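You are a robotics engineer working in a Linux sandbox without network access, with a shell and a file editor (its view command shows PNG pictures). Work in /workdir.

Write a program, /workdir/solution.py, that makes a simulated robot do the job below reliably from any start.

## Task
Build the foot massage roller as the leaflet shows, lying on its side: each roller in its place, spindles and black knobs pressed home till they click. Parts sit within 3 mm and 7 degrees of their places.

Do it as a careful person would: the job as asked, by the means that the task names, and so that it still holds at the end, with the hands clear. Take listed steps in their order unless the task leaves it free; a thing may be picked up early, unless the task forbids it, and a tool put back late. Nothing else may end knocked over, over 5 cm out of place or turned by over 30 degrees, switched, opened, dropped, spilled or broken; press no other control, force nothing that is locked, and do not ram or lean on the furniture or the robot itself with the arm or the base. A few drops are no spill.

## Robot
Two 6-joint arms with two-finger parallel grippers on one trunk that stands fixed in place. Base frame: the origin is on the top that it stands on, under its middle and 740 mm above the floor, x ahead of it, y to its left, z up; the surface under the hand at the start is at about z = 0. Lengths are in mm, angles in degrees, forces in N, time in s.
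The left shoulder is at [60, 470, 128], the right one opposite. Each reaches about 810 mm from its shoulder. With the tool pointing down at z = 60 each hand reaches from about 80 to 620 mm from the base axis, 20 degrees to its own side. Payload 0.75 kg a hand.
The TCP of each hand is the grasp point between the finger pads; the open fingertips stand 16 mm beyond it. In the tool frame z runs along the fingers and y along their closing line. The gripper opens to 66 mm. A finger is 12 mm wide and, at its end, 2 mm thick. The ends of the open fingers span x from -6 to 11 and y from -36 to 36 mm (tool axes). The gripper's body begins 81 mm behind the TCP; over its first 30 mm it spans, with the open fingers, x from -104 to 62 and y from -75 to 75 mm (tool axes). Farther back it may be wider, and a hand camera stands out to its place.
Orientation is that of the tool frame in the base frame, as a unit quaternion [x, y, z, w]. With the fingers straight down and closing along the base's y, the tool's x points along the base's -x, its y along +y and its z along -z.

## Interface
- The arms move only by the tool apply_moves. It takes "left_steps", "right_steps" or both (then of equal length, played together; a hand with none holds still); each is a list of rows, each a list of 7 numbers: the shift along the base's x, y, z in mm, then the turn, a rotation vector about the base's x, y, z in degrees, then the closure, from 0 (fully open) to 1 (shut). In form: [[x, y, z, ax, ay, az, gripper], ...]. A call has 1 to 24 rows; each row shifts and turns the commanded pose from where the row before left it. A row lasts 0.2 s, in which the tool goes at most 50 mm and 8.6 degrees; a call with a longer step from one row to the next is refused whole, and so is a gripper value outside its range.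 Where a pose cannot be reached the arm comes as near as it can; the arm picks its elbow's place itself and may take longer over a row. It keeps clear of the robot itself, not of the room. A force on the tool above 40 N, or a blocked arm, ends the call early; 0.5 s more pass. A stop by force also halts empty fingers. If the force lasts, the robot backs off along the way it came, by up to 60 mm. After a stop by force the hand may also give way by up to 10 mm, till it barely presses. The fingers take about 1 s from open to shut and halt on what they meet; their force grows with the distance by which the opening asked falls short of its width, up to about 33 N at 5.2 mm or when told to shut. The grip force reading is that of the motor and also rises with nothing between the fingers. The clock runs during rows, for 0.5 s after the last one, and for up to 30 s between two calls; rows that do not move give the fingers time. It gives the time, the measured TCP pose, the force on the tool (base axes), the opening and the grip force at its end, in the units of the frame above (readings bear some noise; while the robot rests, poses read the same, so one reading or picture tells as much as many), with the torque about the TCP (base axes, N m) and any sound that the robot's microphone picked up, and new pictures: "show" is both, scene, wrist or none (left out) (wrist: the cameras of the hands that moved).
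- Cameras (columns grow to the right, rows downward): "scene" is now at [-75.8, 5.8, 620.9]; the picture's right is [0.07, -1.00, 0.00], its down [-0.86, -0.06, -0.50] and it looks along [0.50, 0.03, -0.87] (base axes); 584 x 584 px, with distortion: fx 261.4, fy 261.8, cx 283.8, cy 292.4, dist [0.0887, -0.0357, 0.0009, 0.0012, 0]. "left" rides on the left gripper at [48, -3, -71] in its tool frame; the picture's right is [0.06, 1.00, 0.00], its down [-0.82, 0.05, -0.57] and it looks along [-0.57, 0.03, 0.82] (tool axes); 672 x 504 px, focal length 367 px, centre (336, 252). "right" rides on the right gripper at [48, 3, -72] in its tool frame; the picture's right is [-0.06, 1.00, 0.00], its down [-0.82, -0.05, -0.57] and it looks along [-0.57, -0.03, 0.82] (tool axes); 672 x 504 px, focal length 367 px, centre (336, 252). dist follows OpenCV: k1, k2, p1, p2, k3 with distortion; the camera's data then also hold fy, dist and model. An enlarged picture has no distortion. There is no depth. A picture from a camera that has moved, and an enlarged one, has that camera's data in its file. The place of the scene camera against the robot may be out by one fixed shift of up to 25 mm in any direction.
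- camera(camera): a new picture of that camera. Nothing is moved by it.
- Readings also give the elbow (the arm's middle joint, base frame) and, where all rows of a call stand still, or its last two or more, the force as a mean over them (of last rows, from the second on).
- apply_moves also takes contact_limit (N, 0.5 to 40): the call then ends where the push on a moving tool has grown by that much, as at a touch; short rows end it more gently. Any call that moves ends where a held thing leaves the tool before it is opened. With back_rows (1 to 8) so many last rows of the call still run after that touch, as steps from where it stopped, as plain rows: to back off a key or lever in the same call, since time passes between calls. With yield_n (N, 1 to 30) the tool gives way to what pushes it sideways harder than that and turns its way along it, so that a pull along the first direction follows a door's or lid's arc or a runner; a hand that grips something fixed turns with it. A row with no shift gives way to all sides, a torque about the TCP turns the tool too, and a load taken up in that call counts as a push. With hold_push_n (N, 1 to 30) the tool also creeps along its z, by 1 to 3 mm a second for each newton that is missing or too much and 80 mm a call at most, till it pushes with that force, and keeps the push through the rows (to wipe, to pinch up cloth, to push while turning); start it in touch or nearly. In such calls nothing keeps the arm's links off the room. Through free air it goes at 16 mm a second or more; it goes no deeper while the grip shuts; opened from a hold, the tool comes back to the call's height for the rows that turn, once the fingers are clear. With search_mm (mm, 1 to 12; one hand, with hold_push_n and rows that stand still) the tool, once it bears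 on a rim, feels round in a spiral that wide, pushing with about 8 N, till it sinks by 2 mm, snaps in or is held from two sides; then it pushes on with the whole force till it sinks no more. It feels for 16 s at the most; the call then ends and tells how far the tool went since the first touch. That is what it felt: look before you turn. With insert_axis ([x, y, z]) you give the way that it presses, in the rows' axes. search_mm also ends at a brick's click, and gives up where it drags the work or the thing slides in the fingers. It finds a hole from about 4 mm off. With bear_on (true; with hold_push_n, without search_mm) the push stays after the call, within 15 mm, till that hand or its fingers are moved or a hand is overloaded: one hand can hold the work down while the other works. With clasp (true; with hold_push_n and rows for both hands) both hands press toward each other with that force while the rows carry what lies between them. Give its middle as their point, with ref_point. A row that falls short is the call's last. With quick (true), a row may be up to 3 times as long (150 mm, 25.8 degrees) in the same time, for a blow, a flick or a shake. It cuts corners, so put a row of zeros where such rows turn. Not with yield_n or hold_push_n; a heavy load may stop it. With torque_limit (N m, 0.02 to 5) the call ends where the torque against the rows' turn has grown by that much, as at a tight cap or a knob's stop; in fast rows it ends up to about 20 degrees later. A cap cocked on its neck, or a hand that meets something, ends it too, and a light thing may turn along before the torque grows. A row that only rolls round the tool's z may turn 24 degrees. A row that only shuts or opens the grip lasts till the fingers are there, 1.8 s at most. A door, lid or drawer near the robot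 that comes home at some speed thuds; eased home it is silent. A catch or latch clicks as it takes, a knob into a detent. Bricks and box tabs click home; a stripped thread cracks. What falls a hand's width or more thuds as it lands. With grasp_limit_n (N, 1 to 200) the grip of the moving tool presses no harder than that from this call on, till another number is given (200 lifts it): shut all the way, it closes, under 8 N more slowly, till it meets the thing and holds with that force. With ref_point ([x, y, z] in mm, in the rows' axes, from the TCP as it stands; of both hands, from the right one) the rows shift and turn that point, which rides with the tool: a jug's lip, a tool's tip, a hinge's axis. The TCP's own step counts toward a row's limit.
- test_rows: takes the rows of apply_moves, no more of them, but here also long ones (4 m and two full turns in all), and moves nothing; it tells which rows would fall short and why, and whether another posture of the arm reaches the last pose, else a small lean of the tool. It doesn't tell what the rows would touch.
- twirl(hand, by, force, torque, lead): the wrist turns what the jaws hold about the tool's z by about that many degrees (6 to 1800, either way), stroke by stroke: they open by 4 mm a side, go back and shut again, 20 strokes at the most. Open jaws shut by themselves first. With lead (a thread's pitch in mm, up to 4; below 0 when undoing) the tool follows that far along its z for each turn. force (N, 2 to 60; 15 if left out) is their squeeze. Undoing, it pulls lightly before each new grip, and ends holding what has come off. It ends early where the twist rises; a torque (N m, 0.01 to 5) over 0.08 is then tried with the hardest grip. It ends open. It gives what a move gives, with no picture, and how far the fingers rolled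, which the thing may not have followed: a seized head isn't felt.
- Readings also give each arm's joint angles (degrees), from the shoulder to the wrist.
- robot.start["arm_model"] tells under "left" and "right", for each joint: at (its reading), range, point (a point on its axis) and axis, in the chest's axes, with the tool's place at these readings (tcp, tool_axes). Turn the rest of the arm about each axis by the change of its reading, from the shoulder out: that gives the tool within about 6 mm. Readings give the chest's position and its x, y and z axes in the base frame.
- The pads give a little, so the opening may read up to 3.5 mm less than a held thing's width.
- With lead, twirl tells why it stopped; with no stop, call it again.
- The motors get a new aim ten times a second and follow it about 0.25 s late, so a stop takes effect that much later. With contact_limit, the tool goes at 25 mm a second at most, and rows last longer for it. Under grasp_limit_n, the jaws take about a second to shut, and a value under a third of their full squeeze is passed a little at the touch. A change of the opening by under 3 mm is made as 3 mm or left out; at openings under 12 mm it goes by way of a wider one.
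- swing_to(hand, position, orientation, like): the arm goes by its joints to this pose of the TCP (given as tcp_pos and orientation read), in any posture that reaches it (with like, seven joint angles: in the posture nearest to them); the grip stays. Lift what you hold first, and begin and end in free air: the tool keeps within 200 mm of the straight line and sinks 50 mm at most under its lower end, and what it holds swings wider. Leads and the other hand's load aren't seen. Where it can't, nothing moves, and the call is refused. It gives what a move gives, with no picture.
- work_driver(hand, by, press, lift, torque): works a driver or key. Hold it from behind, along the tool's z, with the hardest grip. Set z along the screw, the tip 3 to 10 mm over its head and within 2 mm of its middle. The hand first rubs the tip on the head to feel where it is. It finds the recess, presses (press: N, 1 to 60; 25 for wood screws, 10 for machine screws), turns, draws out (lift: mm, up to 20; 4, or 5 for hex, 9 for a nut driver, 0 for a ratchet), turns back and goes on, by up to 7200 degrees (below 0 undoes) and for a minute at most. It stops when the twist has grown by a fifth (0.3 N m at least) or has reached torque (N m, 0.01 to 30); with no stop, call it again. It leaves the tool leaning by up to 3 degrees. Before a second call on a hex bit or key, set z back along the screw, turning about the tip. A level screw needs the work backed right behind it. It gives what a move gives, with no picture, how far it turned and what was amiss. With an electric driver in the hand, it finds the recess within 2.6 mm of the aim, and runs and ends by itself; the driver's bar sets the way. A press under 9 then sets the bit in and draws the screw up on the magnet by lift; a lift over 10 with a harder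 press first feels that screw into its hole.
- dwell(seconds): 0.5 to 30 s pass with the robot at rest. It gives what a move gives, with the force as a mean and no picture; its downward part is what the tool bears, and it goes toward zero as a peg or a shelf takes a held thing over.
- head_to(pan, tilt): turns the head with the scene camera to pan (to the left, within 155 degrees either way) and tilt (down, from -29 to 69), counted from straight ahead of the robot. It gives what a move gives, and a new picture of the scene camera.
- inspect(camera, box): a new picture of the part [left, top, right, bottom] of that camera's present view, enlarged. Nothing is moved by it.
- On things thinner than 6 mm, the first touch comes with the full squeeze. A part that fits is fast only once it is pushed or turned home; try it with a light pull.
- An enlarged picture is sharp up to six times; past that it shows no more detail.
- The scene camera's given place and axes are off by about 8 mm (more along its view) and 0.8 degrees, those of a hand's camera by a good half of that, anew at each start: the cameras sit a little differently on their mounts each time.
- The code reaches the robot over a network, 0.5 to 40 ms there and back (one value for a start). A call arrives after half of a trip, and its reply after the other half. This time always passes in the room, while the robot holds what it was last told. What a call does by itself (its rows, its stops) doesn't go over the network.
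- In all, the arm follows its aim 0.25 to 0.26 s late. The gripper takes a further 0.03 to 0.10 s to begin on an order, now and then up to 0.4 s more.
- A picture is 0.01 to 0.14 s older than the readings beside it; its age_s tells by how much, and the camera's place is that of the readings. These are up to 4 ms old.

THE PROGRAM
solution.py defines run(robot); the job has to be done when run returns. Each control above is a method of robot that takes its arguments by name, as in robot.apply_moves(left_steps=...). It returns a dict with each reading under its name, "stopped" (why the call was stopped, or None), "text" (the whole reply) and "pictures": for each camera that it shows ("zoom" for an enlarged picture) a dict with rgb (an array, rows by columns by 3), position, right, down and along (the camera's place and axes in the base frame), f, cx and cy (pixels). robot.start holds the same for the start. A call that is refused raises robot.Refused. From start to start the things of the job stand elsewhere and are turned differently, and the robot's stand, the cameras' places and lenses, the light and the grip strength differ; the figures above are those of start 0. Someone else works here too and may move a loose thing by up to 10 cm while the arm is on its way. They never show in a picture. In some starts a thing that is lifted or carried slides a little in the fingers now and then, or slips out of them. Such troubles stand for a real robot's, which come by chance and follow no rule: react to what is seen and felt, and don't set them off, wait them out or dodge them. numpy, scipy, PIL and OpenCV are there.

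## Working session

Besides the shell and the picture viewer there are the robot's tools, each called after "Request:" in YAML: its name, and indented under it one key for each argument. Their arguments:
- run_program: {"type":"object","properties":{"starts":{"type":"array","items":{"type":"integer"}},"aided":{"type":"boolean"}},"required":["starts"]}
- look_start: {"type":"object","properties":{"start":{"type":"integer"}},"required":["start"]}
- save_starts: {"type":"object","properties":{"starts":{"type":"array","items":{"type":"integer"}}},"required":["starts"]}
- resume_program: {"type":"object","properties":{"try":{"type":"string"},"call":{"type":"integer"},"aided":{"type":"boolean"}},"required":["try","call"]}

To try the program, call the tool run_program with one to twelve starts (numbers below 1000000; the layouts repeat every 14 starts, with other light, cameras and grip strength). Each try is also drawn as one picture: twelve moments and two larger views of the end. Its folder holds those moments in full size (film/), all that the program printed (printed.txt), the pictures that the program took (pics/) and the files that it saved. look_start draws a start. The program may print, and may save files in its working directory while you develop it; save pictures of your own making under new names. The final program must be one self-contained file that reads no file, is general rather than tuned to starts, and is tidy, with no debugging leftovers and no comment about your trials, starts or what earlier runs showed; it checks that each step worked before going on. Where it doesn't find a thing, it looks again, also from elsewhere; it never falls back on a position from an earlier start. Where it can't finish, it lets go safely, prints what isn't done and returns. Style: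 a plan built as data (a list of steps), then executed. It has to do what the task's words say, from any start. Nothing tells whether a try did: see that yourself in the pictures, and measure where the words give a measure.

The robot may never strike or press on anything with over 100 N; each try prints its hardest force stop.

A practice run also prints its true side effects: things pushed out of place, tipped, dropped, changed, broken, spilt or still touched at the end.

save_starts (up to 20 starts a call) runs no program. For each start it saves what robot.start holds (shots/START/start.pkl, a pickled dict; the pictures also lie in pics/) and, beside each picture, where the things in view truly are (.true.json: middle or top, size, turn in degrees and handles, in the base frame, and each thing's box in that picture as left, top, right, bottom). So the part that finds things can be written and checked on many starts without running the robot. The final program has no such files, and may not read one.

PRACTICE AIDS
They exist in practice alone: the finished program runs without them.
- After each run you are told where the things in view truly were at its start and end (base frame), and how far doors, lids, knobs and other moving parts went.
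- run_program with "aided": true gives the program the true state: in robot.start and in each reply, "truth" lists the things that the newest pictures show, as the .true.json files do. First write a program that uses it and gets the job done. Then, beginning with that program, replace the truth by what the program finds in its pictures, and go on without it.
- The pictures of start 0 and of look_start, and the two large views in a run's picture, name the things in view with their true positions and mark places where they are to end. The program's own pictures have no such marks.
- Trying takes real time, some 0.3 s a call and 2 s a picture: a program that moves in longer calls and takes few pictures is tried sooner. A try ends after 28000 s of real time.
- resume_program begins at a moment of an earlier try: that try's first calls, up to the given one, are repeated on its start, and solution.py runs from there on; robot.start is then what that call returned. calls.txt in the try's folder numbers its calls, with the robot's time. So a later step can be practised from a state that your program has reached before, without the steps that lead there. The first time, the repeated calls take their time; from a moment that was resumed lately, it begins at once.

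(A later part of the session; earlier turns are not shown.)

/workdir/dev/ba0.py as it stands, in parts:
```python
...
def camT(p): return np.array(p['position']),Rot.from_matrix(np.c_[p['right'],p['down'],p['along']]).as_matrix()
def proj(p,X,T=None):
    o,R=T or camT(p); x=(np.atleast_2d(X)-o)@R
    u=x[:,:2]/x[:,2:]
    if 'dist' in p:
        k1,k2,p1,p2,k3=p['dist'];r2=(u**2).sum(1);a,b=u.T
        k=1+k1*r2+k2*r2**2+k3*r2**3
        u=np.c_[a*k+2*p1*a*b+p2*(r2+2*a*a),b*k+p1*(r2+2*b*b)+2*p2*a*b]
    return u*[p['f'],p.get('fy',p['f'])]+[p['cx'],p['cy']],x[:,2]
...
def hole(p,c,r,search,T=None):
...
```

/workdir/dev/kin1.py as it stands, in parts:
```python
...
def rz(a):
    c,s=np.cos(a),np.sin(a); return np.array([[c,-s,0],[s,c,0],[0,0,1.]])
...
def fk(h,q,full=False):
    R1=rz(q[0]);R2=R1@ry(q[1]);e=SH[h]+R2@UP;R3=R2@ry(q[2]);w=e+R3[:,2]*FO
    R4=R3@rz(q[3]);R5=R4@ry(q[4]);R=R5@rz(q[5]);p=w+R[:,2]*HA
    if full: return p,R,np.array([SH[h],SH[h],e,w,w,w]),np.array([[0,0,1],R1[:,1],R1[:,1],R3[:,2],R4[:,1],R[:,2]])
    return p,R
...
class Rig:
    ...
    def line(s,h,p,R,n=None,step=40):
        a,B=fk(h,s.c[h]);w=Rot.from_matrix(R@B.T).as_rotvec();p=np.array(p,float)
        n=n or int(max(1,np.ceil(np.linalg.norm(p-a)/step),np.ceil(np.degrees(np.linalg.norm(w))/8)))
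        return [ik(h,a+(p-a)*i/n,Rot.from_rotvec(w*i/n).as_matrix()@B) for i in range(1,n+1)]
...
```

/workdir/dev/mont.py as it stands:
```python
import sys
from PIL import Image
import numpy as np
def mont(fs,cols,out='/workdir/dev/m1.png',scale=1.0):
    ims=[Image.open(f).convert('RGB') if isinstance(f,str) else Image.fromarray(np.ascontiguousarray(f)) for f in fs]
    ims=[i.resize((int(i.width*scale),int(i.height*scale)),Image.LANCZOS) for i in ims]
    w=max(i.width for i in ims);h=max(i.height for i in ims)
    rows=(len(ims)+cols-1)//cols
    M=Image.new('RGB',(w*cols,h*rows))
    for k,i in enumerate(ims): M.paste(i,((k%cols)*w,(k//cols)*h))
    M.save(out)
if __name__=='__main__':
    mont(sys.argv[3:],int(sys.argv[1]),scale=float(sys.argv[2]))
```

View /workdir/dev/m1.png

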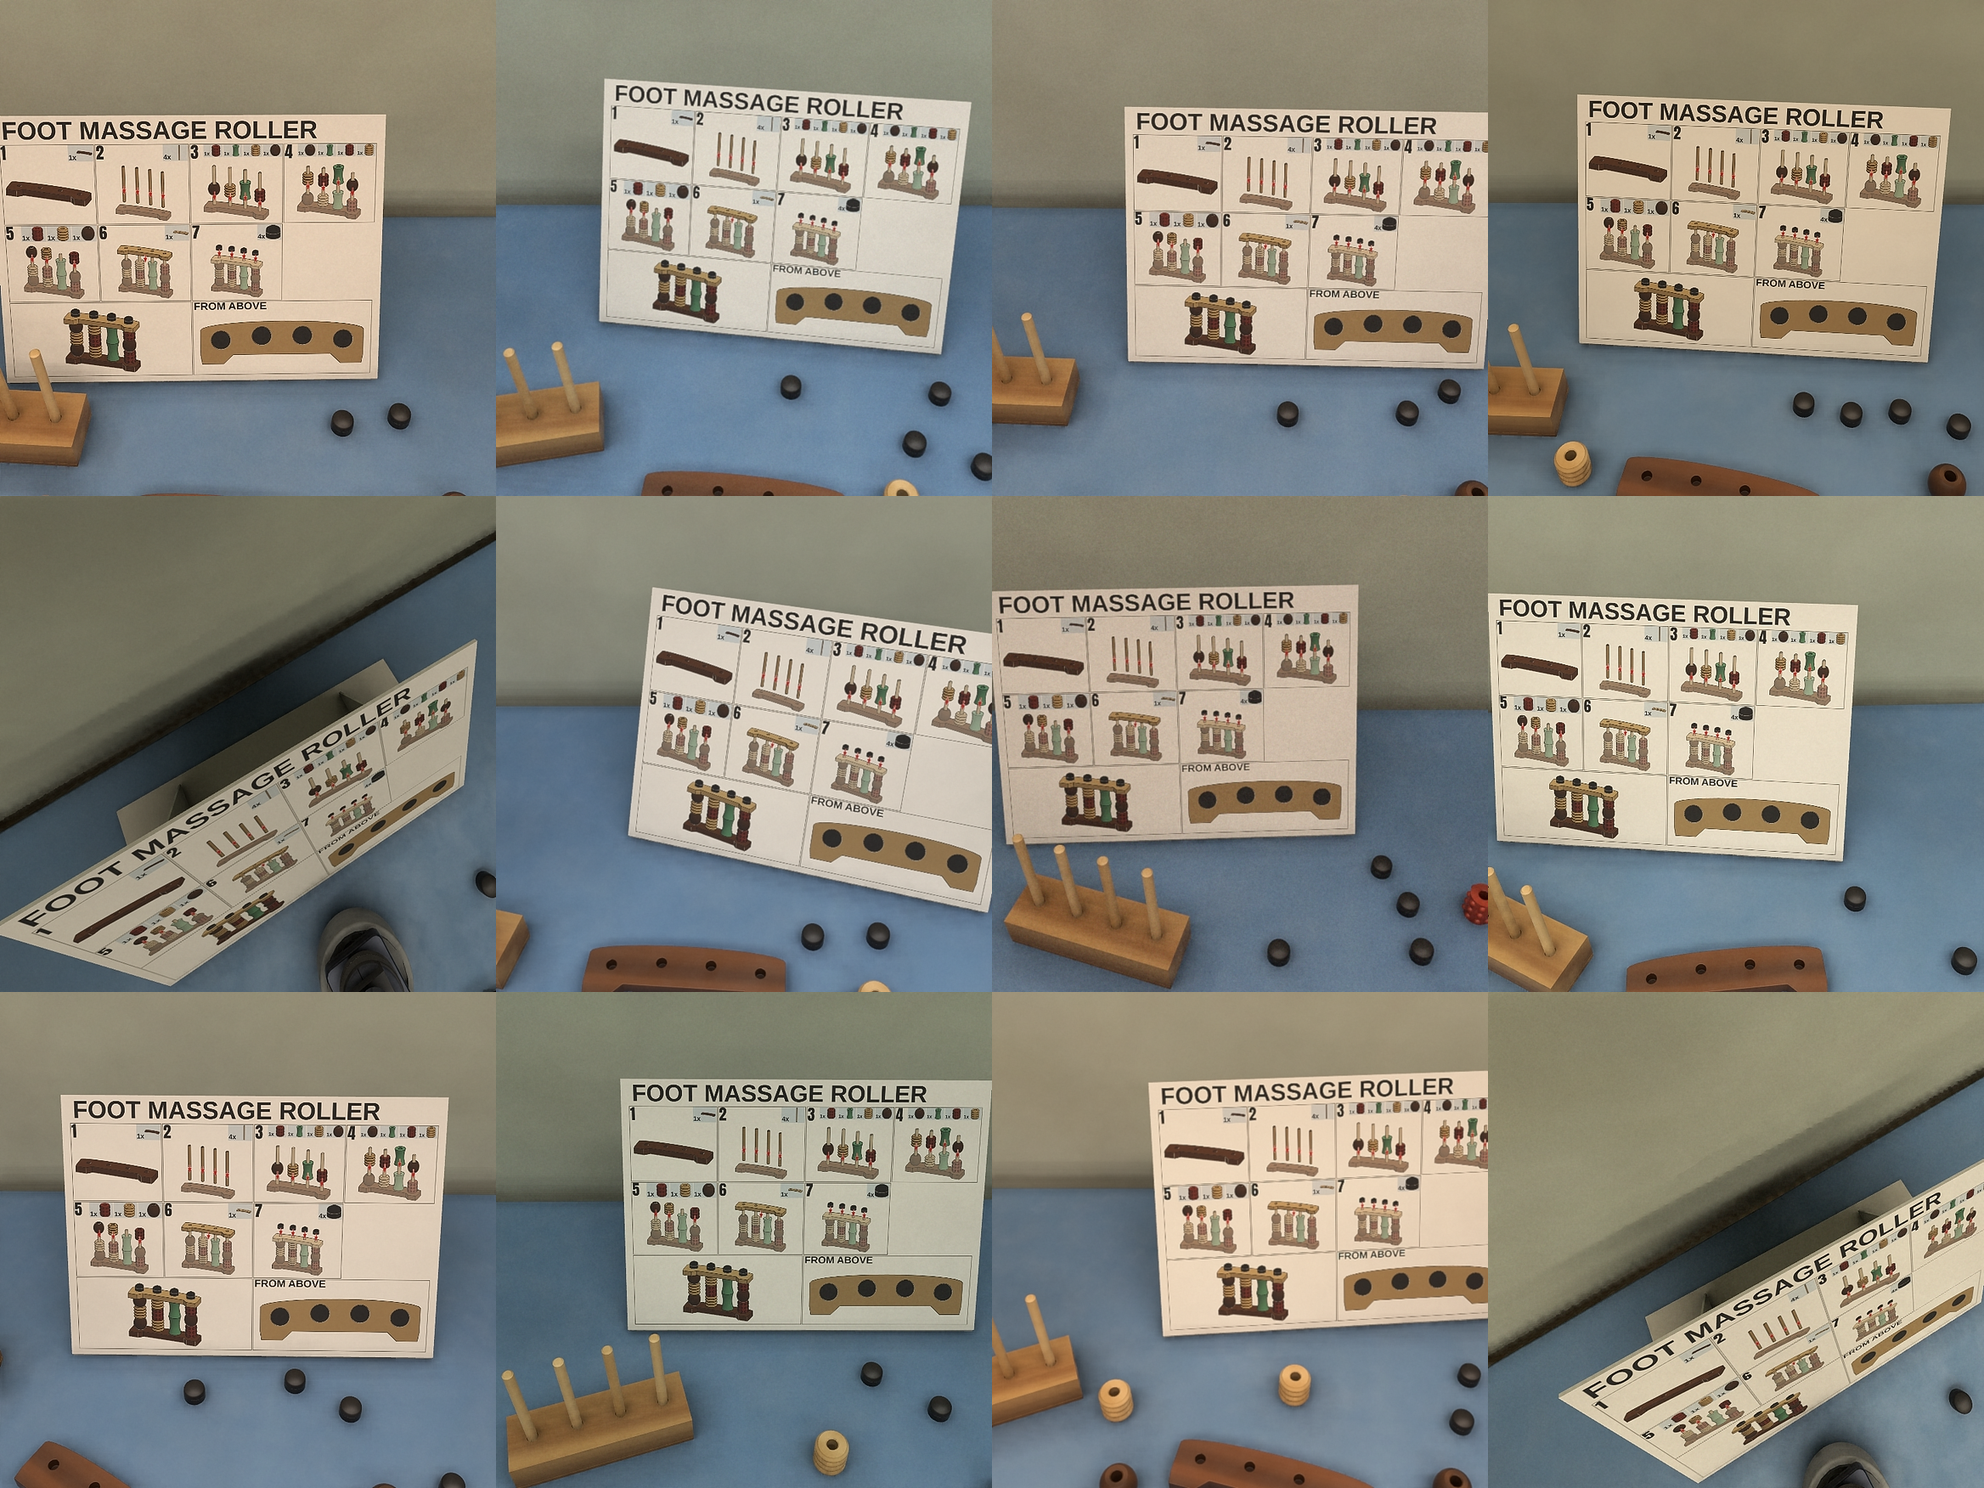

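```bash
cd /workdir
python3 - <<'EOF'
import sys,glob; sys.path.insert(0,'dev')
from ba0 import *
ims=[];H=[]
for f in sorted(glob.glob('runs/010_*/log.pkl')):
    log,pics=pickle.load(open(f,'rb'))
    out=[]
    for name,ks in(('s',range(2,8)),('l',range(8,17)),('r',range(17,26))):
        ms=[]
        for k in ks:
            a=cv2.GaussianBlur(pics[k]['pic']['rgb'].astype(np.float32),(0,0),1).reshape(-1,3)
            m=a[(a[:,2]>a[:,0]*1.15)&(a[:,2]>60)];ms.append(np.median(m,0))
        ms=np.array(ms);out.append(f"{name} {np.median(ms,0).round()} sd {ms[:,1].std():.0f} {np.log(ms[:,2]/ms[:,0]).std():.2f}")
        if name=='s': mat=np.median(ms,0)
    print(f[10:17],out)
    a=np.concatenate([cv2.GaussianBlur(pics[k]['pic']['rgb'].astype(np.float32),(0,0),1).reshape(-1,3) for k in range(2,8)])
    b=a*np.array([95,125,155])/mat;l=np.log(b+6)
    X=np.clip(((l[:,0]-l[:,1]+0.7)*200).astype(int),0,439);Y=np.clip(((0.9-(l[:,1]-l[:,2]))*200).astype(int),0,299)
    im=np.zeros((300,440,3));n=np.zeros((300,440));np.add.at(im,(Y,X),b);np.add.at(n,(Y,X),1)
    im=np.where(n[...,None]>3,im/np.maximum(n,1)[...,None],255).clip(0,255).astype(np.uint8)
    for g in np.arange(-0.6,1.5,0.2): cv2.line(im,(int((g+.7)*200),0),(int((g+.7)*200),299),(0,0,0) if abs(g)<.01 else (200,200,200))
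    for g in np.arange(-0.4,0.9,0.2): cv2.line(im,(0,int((.9-g)*200)),(439,int((.9-g)*200)),(0,0,0) if abs(g)<.01 else (200,200,200))
    H.append(im)
mont(H,4)
EOF
```

```text
tart14/ ['s [111. 127. 142.] sd 5 0.01', 'l [103. 118. 131.] sd 8 0.02', 'r [108. 135. 158.] sd 6 0.02']
tart15/ ['s [108. 135. 161.] sd 5 0.01', 'l [109. 138. 168.] sd 7 0.02', 'r [104. 125. 142.] sd 7 0.02']
tart16/ ['s [111. 130. 146.] sd 4 0.01', 'l [108. 123. 139.] sd 6 0.01', 'r [109. 128. 140.] sd 10 0.01']
tart17/ ['s [104. 121. 131.] sd 4 0.01', 'l [ 98. 114. 129.] sd 6 0.01', 'r [103. 123. 136.] sd 8 0.01']
tart18/ ['s [ 92. 109. 122.] sd 8 0.01', 'l [116. 137. 146.] sd 12 0.01', 'r [108. 129. 143.] sd 9 0.02']
tart20/ ['s [106. 131. 155.] sd 7 0.01', 'l [105. 131. 155.] sd 10 0.01', 'r [125. 148. 174.] sd 7 0.02']
tart21/ ['s [ 98. 115. 132.] sd 4 0.01', 'l [ 98. 126. 151.] sd 8 0.02', 'r [ 95. 113. 128.] sd 5 0.01']
tart22/ ['s [115. 140. 157.] sd 6 0.01', 'l [120. 145. 161.] sd 6 0.02', 'r [138. 160. 172.] sd 9 0.02']
tart24/ ['s [109. 128. 147.] sd 5 0.01', 'l [ 99. 121. 140.] sd 6 0.02', 'r [106. 129. 150.] sd 8 0.01']
tart25/ ['s [ 92. 117. 135.] sd 5 0.01', 'l [100. 120. 136.] sd 8 0.01', 'r [100. 123. 138.] sd 6 0.01']
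tart26/ ['s [119. 135. 150.] sd 4 0.01', 'l [132. 146. 157.] sd 9 0.00', 'r [132. 148. 161.] sd 5 0.01']
tart27/ ['s [118. 138. 149.] sd 10 0.02', 'l [133. 159. 179.] sd 11 0.02', 'r [133. 159. 175.] sd 8 0.02']
```

View /workdir/dev/m1.png

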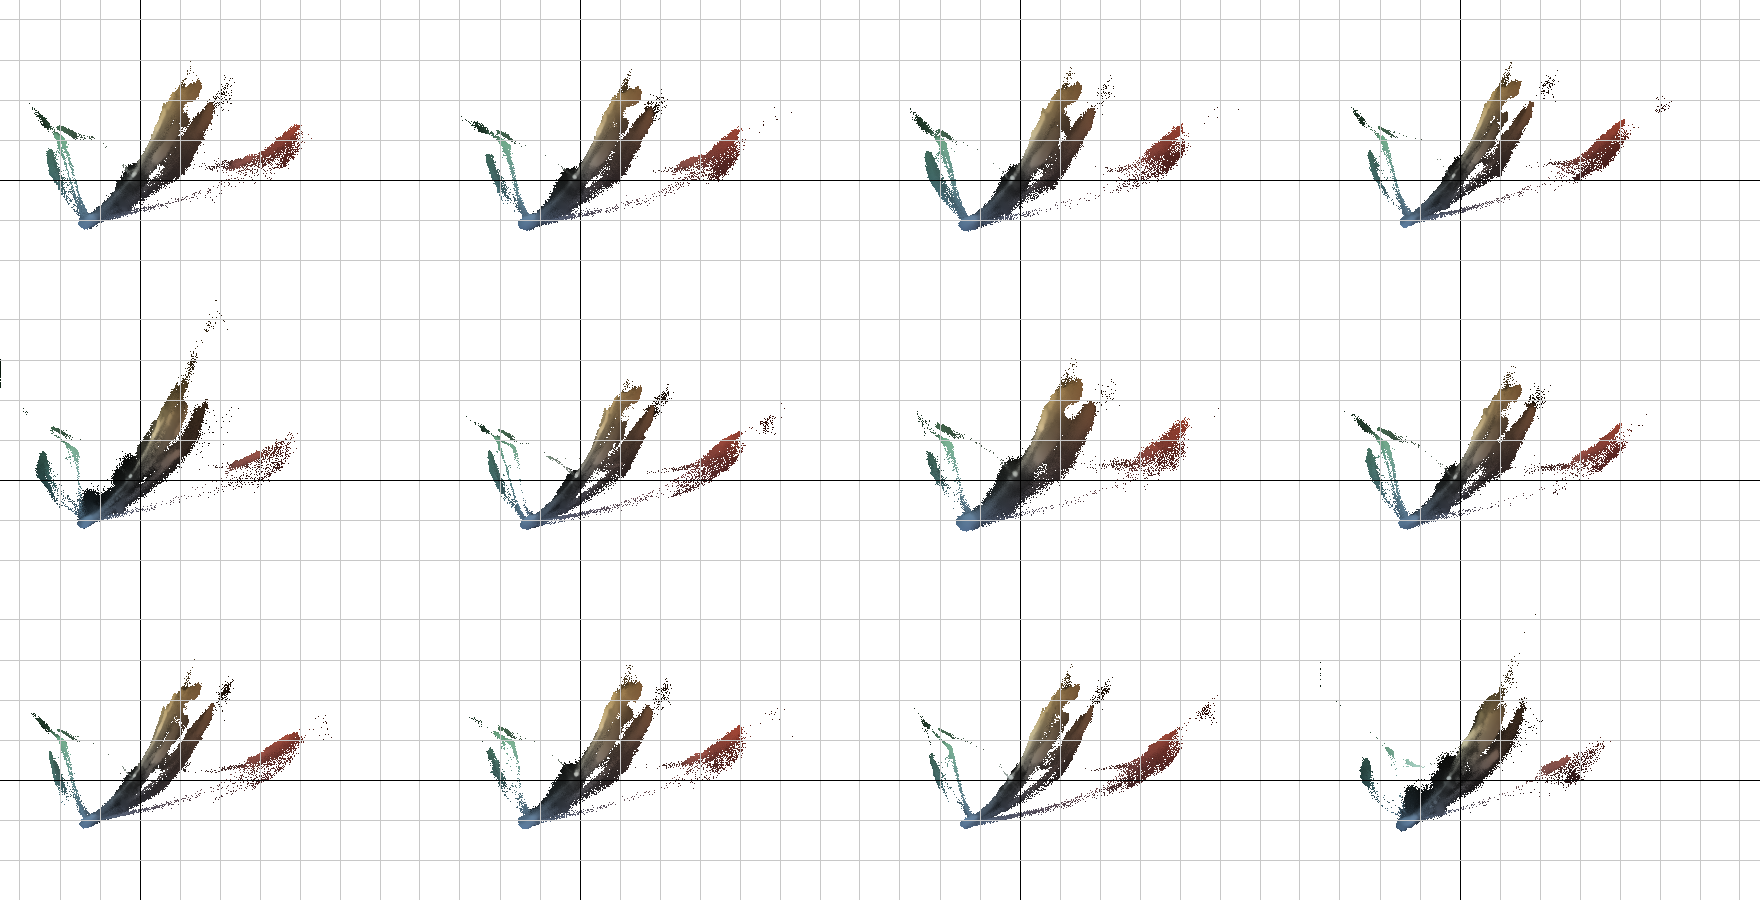

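```bash
cd /workdir
cat > dev/ba2.py <<'EOF'
import sys,glob; sys.path.insert(0,'/workdir/dev')
from ba0 import *
from scipy.optimize import least_squares
def marks(things):
    L=[]
    for t in things:
        c=np.array(t['centre'],float);c[2]=t['foot_top_z'][1]
        if 'cheek' in t['name']:
            R=rz(np.radians(t['yaw']))
            for x,y in((-75,3.5),(-25,8.5),(25,8.5),(75,3.5)): L.append(c+R@[x,y,0])
        elif 'roller' in t['name']: L.append(c-[0,0,0.7])
    return np.array(L)
def grav(h,q):
    p,R,P,A=fk(h,q,True)
    pts=[(0.5*(P[1]+P[2]),0.8,1),(0.5*(P[2]+P[3]),0.75,2),(P[3]+R[:,2]*75,0.75,5)]
    return np.array([sum(A[j]@np.cross((x-P[j])/1000,[0,0,-9.81*m]) for x,m,l in pts if l>=j) for j in range(6)])
for f in sorted(glob.glob('runs/010_*/log.pkl')):
    log,pics=pickle.load(open(f,'rb'));L=marks(pics[0]['truth']);O={};mount={};G={}
    for k in range(8,26):
        P=pics[k];p=P['pic'];o,R=T=camT(p);h=P['cam']
        a,B=fk(h,P['q'][h]);mount[h]=(B.T@(o-a),B.T@R) if h not in mount else mount[h];G[k]=grav(h,P['q'][h])
        for it,search in enumerate((16,4)):
            u,z=proj(p,L,T);found=[]
            for i in range(len(L)):
                d=L[i]-T[0]
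                if z[i]<30 or u[i].min()<0 or u[i,0]>672 or u[i,1]>504 or -d[2]/np.linalg.norm(d)<0.55: continue
                r=hole(p,L[i],5.8 if i>3 else 5.3,search,T)
                if r and r[1]>0.15 and r[3]<0.4: found.append((i,proj(p,r[0],T)[0][0]))
            if len(found)<2: break
            def TT(x): return o+x[:3],Rot.from_rotvec(x[3:]).as_matrix()@R
            g=lambda x: np.r_[(proj(p,L[[a[0] for a in found]],TT(x))[0]-[a[1] for a in found]).ravel()/2,x[:3]/10,x[3:]/0.03]
            T=TT(least_squares(g,np.zeros(6),loss='soft_l1').x)
        if len(found)>1: O[k]=(np.array([a[0] for a in found]),np.array([a[1] for a in found]))
    def res(x,det=False):
        X=L+np.c_[x[36:].reshape(-1,2),np.zeros(len(L))];out=[]
        for k in O:
            h=pics[k]['cam'];a=x[:18] if h=='left' else x[18:36]
            p,B=fk(h,pics[k]['q'][h]+np.radians(a[:6]+a[6:12]*G[k]));m,Q=mount[h]
            out.append(proj(pics[k]['pic'],X[O[k][0]],(p+B@(m+a[12:15]),B@Q@Rot.from_rotvec(a[15:18],degrees=True).as_matrix()))[0]-O[k][1])
        if det: return np.concatenate(out)
        pri=np.r_[[2]*6,[.3]*6,[5]*3,[.6]*3]
        return np.r_[np.concatenate(out).ravel()/0.4,x[:18]/pri,x[18:36]/pri,x[36:52]/1.5,x[52:]/0.4]
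    x=least_squares(res,np.zeros(36+2*len(L)),loss='soft_l1').x;r=np.abs(res(x,True))
    print(f[10:17],len(O),len(r),'res',np.percentile(r,[50,90,99]))
    for a in(x[:18],x[18:36]): print('  off',a[:6].round(1),'flex',a[7:11],'mount',a[12:18].round(1))
EOF
time python3 dev/ba2.py
```

```text
tart14/ 9 54 res [0.1  0.27 0.47]
  off [ 0.9 -1.9  1.1 -3.8 -1.4 -1.5] flex [ 0.1   0.01 -0.08  0.1 ] mount [-2.4 -1.7  5.5  0.3  0.1 -0. ]
  off [-0.1 -0.9  0.2  2.6 -0.5 -0.1] flex [ 0.13 -0.02  0.   -0.  ] mount [-3.1  2.6  0.2 -0.4  0.1  0. ]
tart15/ 18 129 res [0.17 0.46 0.78]
  off [ 0.1  0.6 -0.8  0.7  1.5 -0.6] flex [-0.01  0.04 -0.08  0.05] mount [-5.7  0.7  9.9  0.5 -0.1 -0.2]
  off [-0.5  0.3 -0.2  0.5  1.8 -2.9] flex [-0.04 -0.1  -0.06  0.08] mount [ 0.  -7.  -0.6 -0.5  0.6  0.2]
tart16/ 18 140 res [0.14 0.35 0.61]
  off [-0.2  0.5 -0.9  1.1  1.3  0.1] flex [-0.05  0.05 -0.08  0.27] mount [ 5.1 -3.5 -6.5  0.  -0.3 -0.1]
  off [-0.6 -0.4  0.3  1.6  0.4 -0.7] flex [ 0.03  0.01  0.16 -0.2 ] mount [ 5.3  2.5 -5.5 -0.6  0.2  0. ]
tart17/ 18 132 res [0.25 0.74 1.5 ]
  off [-0.5 -0.8  0.3 -0.2 -1.7 -2.3] flex [ 0.02 -0.06 -0.15  0.37] mount [ 2.9  0.4 -0.8  0.2  0.4  0. ]
  off [ 0.8  0.1  0.3 -0.4 -2.1 -0.6] flex [-0.02 -0.1  -0.11  0.4 ] mount [-4.1  1.3 10.7  0.1 -0.7 -0.6]
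tart18/ 16 58 res [0.13 0.33 0.49]
  off [-0.4 -0.3  0.9 -0.5 -1.8 -0.8] flex [ 0.01 -0.18  0.   -0.03] mount [10.5 -3.9 -5.  -0.2  0.2  0.1]
  off [-0.8 -0.8  0.5  1.9  0.5 -0.5] flex [ 0.05 -0.06 -0.04  0.02] mount [ 2.2  2.  -3.7 -0.2  0.2  0.1]
tart20/ 18 146 res [0.12 0.31 0.79]
  off [-0.9  0.5 -0.6  2.5 -0.3  3.2] flex [-0.02  0.1   0.03  0.06] mount [ 0.3  4.8  0.5 -0.3  0.3  0.4]
  off [ 0.9  0.7 -0.2 -2.6 -0.8  1.4] flex [-0.04 -0.03  0.03  0.07] mount [ 0.3  0.9 -2.9  0.2 -0.1  0. ]
tart21/ 17 108 res [0.13 0.36 0.51]
  off [-0.3  1.3  0.   2.4  2.4  3.8] flex [-0.1  -0.27  0.06 -0.03] mount [-2.8  1.4 -6.3 -0.3 -0.4 -0. ]
  off [ 1.4  0.8 -0.2 -3.9 -0.8 -6.6] flex [-0.03 -0.04  0.03  0.02] mount [-2.9  2.9  4.6  0.1 -0.2 -0.5]
tart22/ 14 89 res [0.11 0.3  0.44]
  off [ 1.6 -1.4  1.7 -5.6 -0.7 -3. ] flex [ 0.07 -0.24  0.03 -0.14] mount [ 1.3  0.9  4.   0.3  0.2 -0.1]
  off [-1.  -0.2  0.3  2.3  1.  -3.8] flex [ 0.02 -0.08 -0.04 -0.12] mount [ 8.4 -3.4  0.2  0.4  0.1 -0.1]
tart24/ 9 57 res [0.13 0.31 0.4 ]
  off [-0.7 -0.2 -1.6  1.6  0.4 -0.3] flex [-0.02  0.29 -0.04 -0.03] mount [ 2.4 -0.2 -5.8  0.1 -0.  -0. ]
  off [-0.  0. -0.  0.  0.  0.] flex [-0. -0.  0. -0.] mount [ 0.  0. -0.  0. -0. -0.]
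tart25/ 14 84 res [ 0.19  1.98 19.4 ]
  off [ -0.4   4.6 -11.8   3.6   9.3  -2.6] flex [-1.05  0.06 -0.   -0.  ] mount [  5.3 -19.2  63.3  -0.2  -3.8  -1.1]
  off [ 0.4 -0.2 -0.  -0.1 -1.5 -0.7] flex [0.04 0.14 0.05 0.03] mount [-0.7  0.   0.7 -0.6  0.4  0.2]
tart26/ 18 152 res [0.18 0.43 0.74]
  off [ 0.1 -1.2  0.  -1.5 -0.8  2.8] flex [ 0.06  0.08 -0.09  0.07] mount [-2.9 -1.5  1.1  0.5  0.1  0.3]
  off [ 0.5  0.6  0.4 -1.4 -0.7  1.2] flex [ 0.01 -0.11  0.13 -0.12] mount [ 1.  -0.8 -7.1 -0.4  0.4  0.4]
tart27/ 14 66 res [0.1  0.22 0.4 ]
  off [ 0.4 -0.9  0.9 -1.5  0.1  1. ] flex [ 0.08 -0.11  0.01 -0.13] mount [-3.6  2.2  3.2 -0.1 -0.1  0. ]
  off [-0.2  0.6 -0.8 -0.4  1.6 -3.6] flex [-0.01  0.05 -0.   -0.04] mount [-0.9  0.8 -1.1  0.2  0.4  0. ]
real	0m57.754s
user	1m12.824s
sys	0m1.179s
```

```bash
cd /workdir && ls -la . dev && cat dev/kin1.py
```

```text
.:
total 40
drwxr-xr-x  7 agent agent 4096 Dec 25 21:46 .
drwxr-xr-x 22 root  root  4096 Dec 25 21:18 ..
drwxr-xr-x  2 agent agent 4096 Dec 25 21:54 dev
drwxr-xr-x  2 agent agent 4096 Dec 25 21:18 pics
drwxr-xr-x 23 agent agent 4096 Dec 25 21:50 runs
drwxr-xr-x 16 agent agent 4096 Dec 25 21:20 shots
-rw-r--r--  1 agent agent 5175 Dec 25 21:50 solution.py
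drwxr-xr-x  3 agent agent 4096 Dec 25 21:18 start0

dev:
total 2048
drwxr-xr-x 2 agent agent    4096 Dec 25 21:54 .
drwxr-xr-x 7 agent agent    4096 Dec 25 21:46 ..
-rw-r--r-- 1 agent agent    2790 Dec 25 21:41 ba0.py
-rw-r--r-- 1 agent agent    2091 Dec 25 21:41 ba1.py
-rw-r--r-- 1 agent agent    2667 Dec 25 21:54 ba2.py
-rw-r--r-- 1 agent agent    1051 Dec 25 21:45 geo0.py
-rw-r--r-- 1 agent agent    1192 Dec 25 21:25 kin0.py
-rw-r--r-- 1 agent agent    3879 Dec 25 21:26 kin1.py
-rw-r--r-- 1 agent agent  298468 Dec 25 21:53 m1.png
-rw-r--r-- 1 agent agent 1715965 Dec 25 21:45 m2.png
-rw-r--r-- 1 agent agent     619 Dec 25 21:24 mont.py
-rw-r--r-- 1 agent agent   29943 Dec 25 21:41 obs.pkl
-rw-r--r-- 1 agent agent    1238 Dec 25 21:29 plot.py
-rw-r--r-- 1 agent agent     791 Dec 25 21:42 x.pkl
-rw-r--r-- 1 agent agent    1817 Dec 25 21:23 x0.py
import numpy as np, pickle
from scipy.spatial.transform import Rotation as Rot
np.set_printoptions(precision=2,suppress=True,linewidth=200)
def rz(a):
    c,s=np.cos(a),np.sin(a); return np.array([[c,-s,0],[s,c,0],[0,0,1.]])
def ry(a):
    c,s=np.cos(a),np.sin(a); return np.array([[c,0,s],[0,1.,0],[-s,0,c]])
SH={'left':np.array([60,470,127.9]),'right':np.array([60,-470,127.9])}
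SG={'left':np.array([-1,1,1,-1,1,-1.]),'right':np.ones(6)}
UP=np.array([59.55,0,300.]);FO=300.;HA=199.8
def fk(h,q,full=False):
    R1=rz(q[0]);R2=R1@ry(q[1]);e=SH[h]+R2@UP;R3=R2@ry(q[2]);w=e+R3[:,2]*FO
    R4=R3@rz(q[3]);R5=R4@ry(q[4]);R=R5@rz(q[5]);p=w+R[:,2]*HA
    if full: return p,R,np.array([SH[h],SH[h],e,w,w,w]),np.array([[0,0,1],R1[:,1],R1[:,1],R3[:,2],R4[:,1],R[:,2]])
    return p,R
def jac(h,q):
    p,R,P,A=fk(h,q,True); return np.vstack([np.cross(A,p-P).T,A.T])
def ik(h,p,R):
    w=p-R[:,2]*HA-SH[h];q1=np.arctan2(w[1],w[0]);r=np.hypot(w[0],w[1]);D=np.hypot(r,w[2]);L=np.linalg.norm(UP);b=np.arctan2(UP[0],UP[2])
    c=(D*D-L*L-FO*FO)/(2*L*FO)
    if abs(c)>1: return None
    e=np.arccos(c);q3=e+b;q2=np.arctan2(r,w[2])-np.arctan2(FO*np.sin(e),L+FO*np.cos(e))-b
    M=(rz(q1)@ry(q2+q3)).T@R
    q5=np.arccos(np.clip(M[2,2],-1,1));q4=np.arctan2(M[1,2],M[0,2]);q6=np.arctan2(M[2,1],-M[2,0])
    return np.array([q1,q2,q3,q4,q5,q6])
def toolR(az,tilt=0):
    return rz(np.radians(az))@ry(np.radians(180-tilt))
def readq(h,r):
    q0=np.radians(np.array(r[h+'_joint angles'])[[0,1,3,4,5,6]])*SG[h]
    p=np.array(r[h+'_tcp_pos']);Rm=Rot.from_quat(r[h+'_orientation']).as_matrix();el=np.array(r[h+'_elbow'])
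    a,R,P,A=fk(h,q0,True);J=jac(h,q0)
    Je=np.zeros((3,6));Je[:,:2]=np.cross(A[:2],P[2]-P[:2]).T
    sq=np.radians(0.03);sp=0.06;sr=np.radians(0.04)
    M=np.vstack([np.eye(6)/sq,J[:3]/sp,J[3:]/sr,Je/0.1])
    e=np.r_[np.zeros(6),(p-a)/sp,Rot.from_matrix(Rm@R.T).as_rotvec()/sr,(el-P[2])/0.1]
    return q0+np.linalg.lstsq(M,e,rcond=None)[0]
HS=('left','right')
class Rig:
    def __init__(s,robot):
        s.r=robot; s.last=robot.start
        s.q={h:readq(h,robot.start) for h in HS}; s.c={h:s.q[h].copy() for h in HS}
        s.g={'left':0,'right':0}; s.log=[]; s.pics=[]
        for h in HS: SH[h][2]=robot.start['chest position'][2]
    def rows(s,h,qs):
        p,R=fk(h,s.c[h]);out=[]
        for q in qs:
            a,B=fk(h,q);out.append([*map(float,a-p),*map(float,Rot.from_matrix(B@R.T).as_rotvec(degrees=True)),s.g[h]]);p,R=a,B
        s.c[h]=qs[-1].copy();return out
    def play(s,paths,tag='',**kw):
        rows={h:s.rows(h,qs) for h,qs in paths.items()}
        n=len(next(iter(rows.values())))
        for i in range(0,n,24):
            r=s.r.apply_moves(**{h+'_steps':v[i:i+24] for h,v in rows.items()},**kw)
            if r['stopped']: print('STOP',r['stopped'])
        s.take(r,tag);return r
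    def take(s,r,tag=''):
        s.last=r;s.q={h:readq(h,r) for h in HS}
        s.log.append(dict(tag=tag,c={h:s.c[h].copy() for h in HS},q=dict(s.q),r={k:v for k,v in r.items() if k not in('pictures','text')}))
    def line(s,h,p,R,n=None,step=40):
        a,B=fk(h,s.c[h]);w=Rot.from_matrix(R@B.T).as_rotvec();p=np.array(p,float)
        n=n or int(max(1,np.ceil(np.linalg.norm(p-a)/step),np.ceil(np.degrees(np.linalg.norm(w))/8)))
        return [ik(h,a+(p-a)*i/n,Rot.from_rotvec(w*i/n).as_matrix()@B) for i in range(1,n+1)]
    def go(s,h,p,R=None,**kw):
        if R is None: R=fk(h,s.c[h])[1]
        return s.play({h:s.line(h,p,R)},**kw)
    def pic(s,c,box=None):
        r=s.r.camera(camera=c) if box is None else s.r.inspect(camera=c,box=box)
        p=r['pictures'][c if box is None else 'zoom']
        s.pics.append(dict(cam=c,box=box,pic=p,q=dict(s.q),c={h:s.c[h].copy() for h in HS},gap={h:s.last[h+'_finger_gap'] for h in HS},truth=r.get('truth')))
        return p
    def save(s):
        pickle.dump((s.log,s.pics),open('log.pkl','wb'))
```

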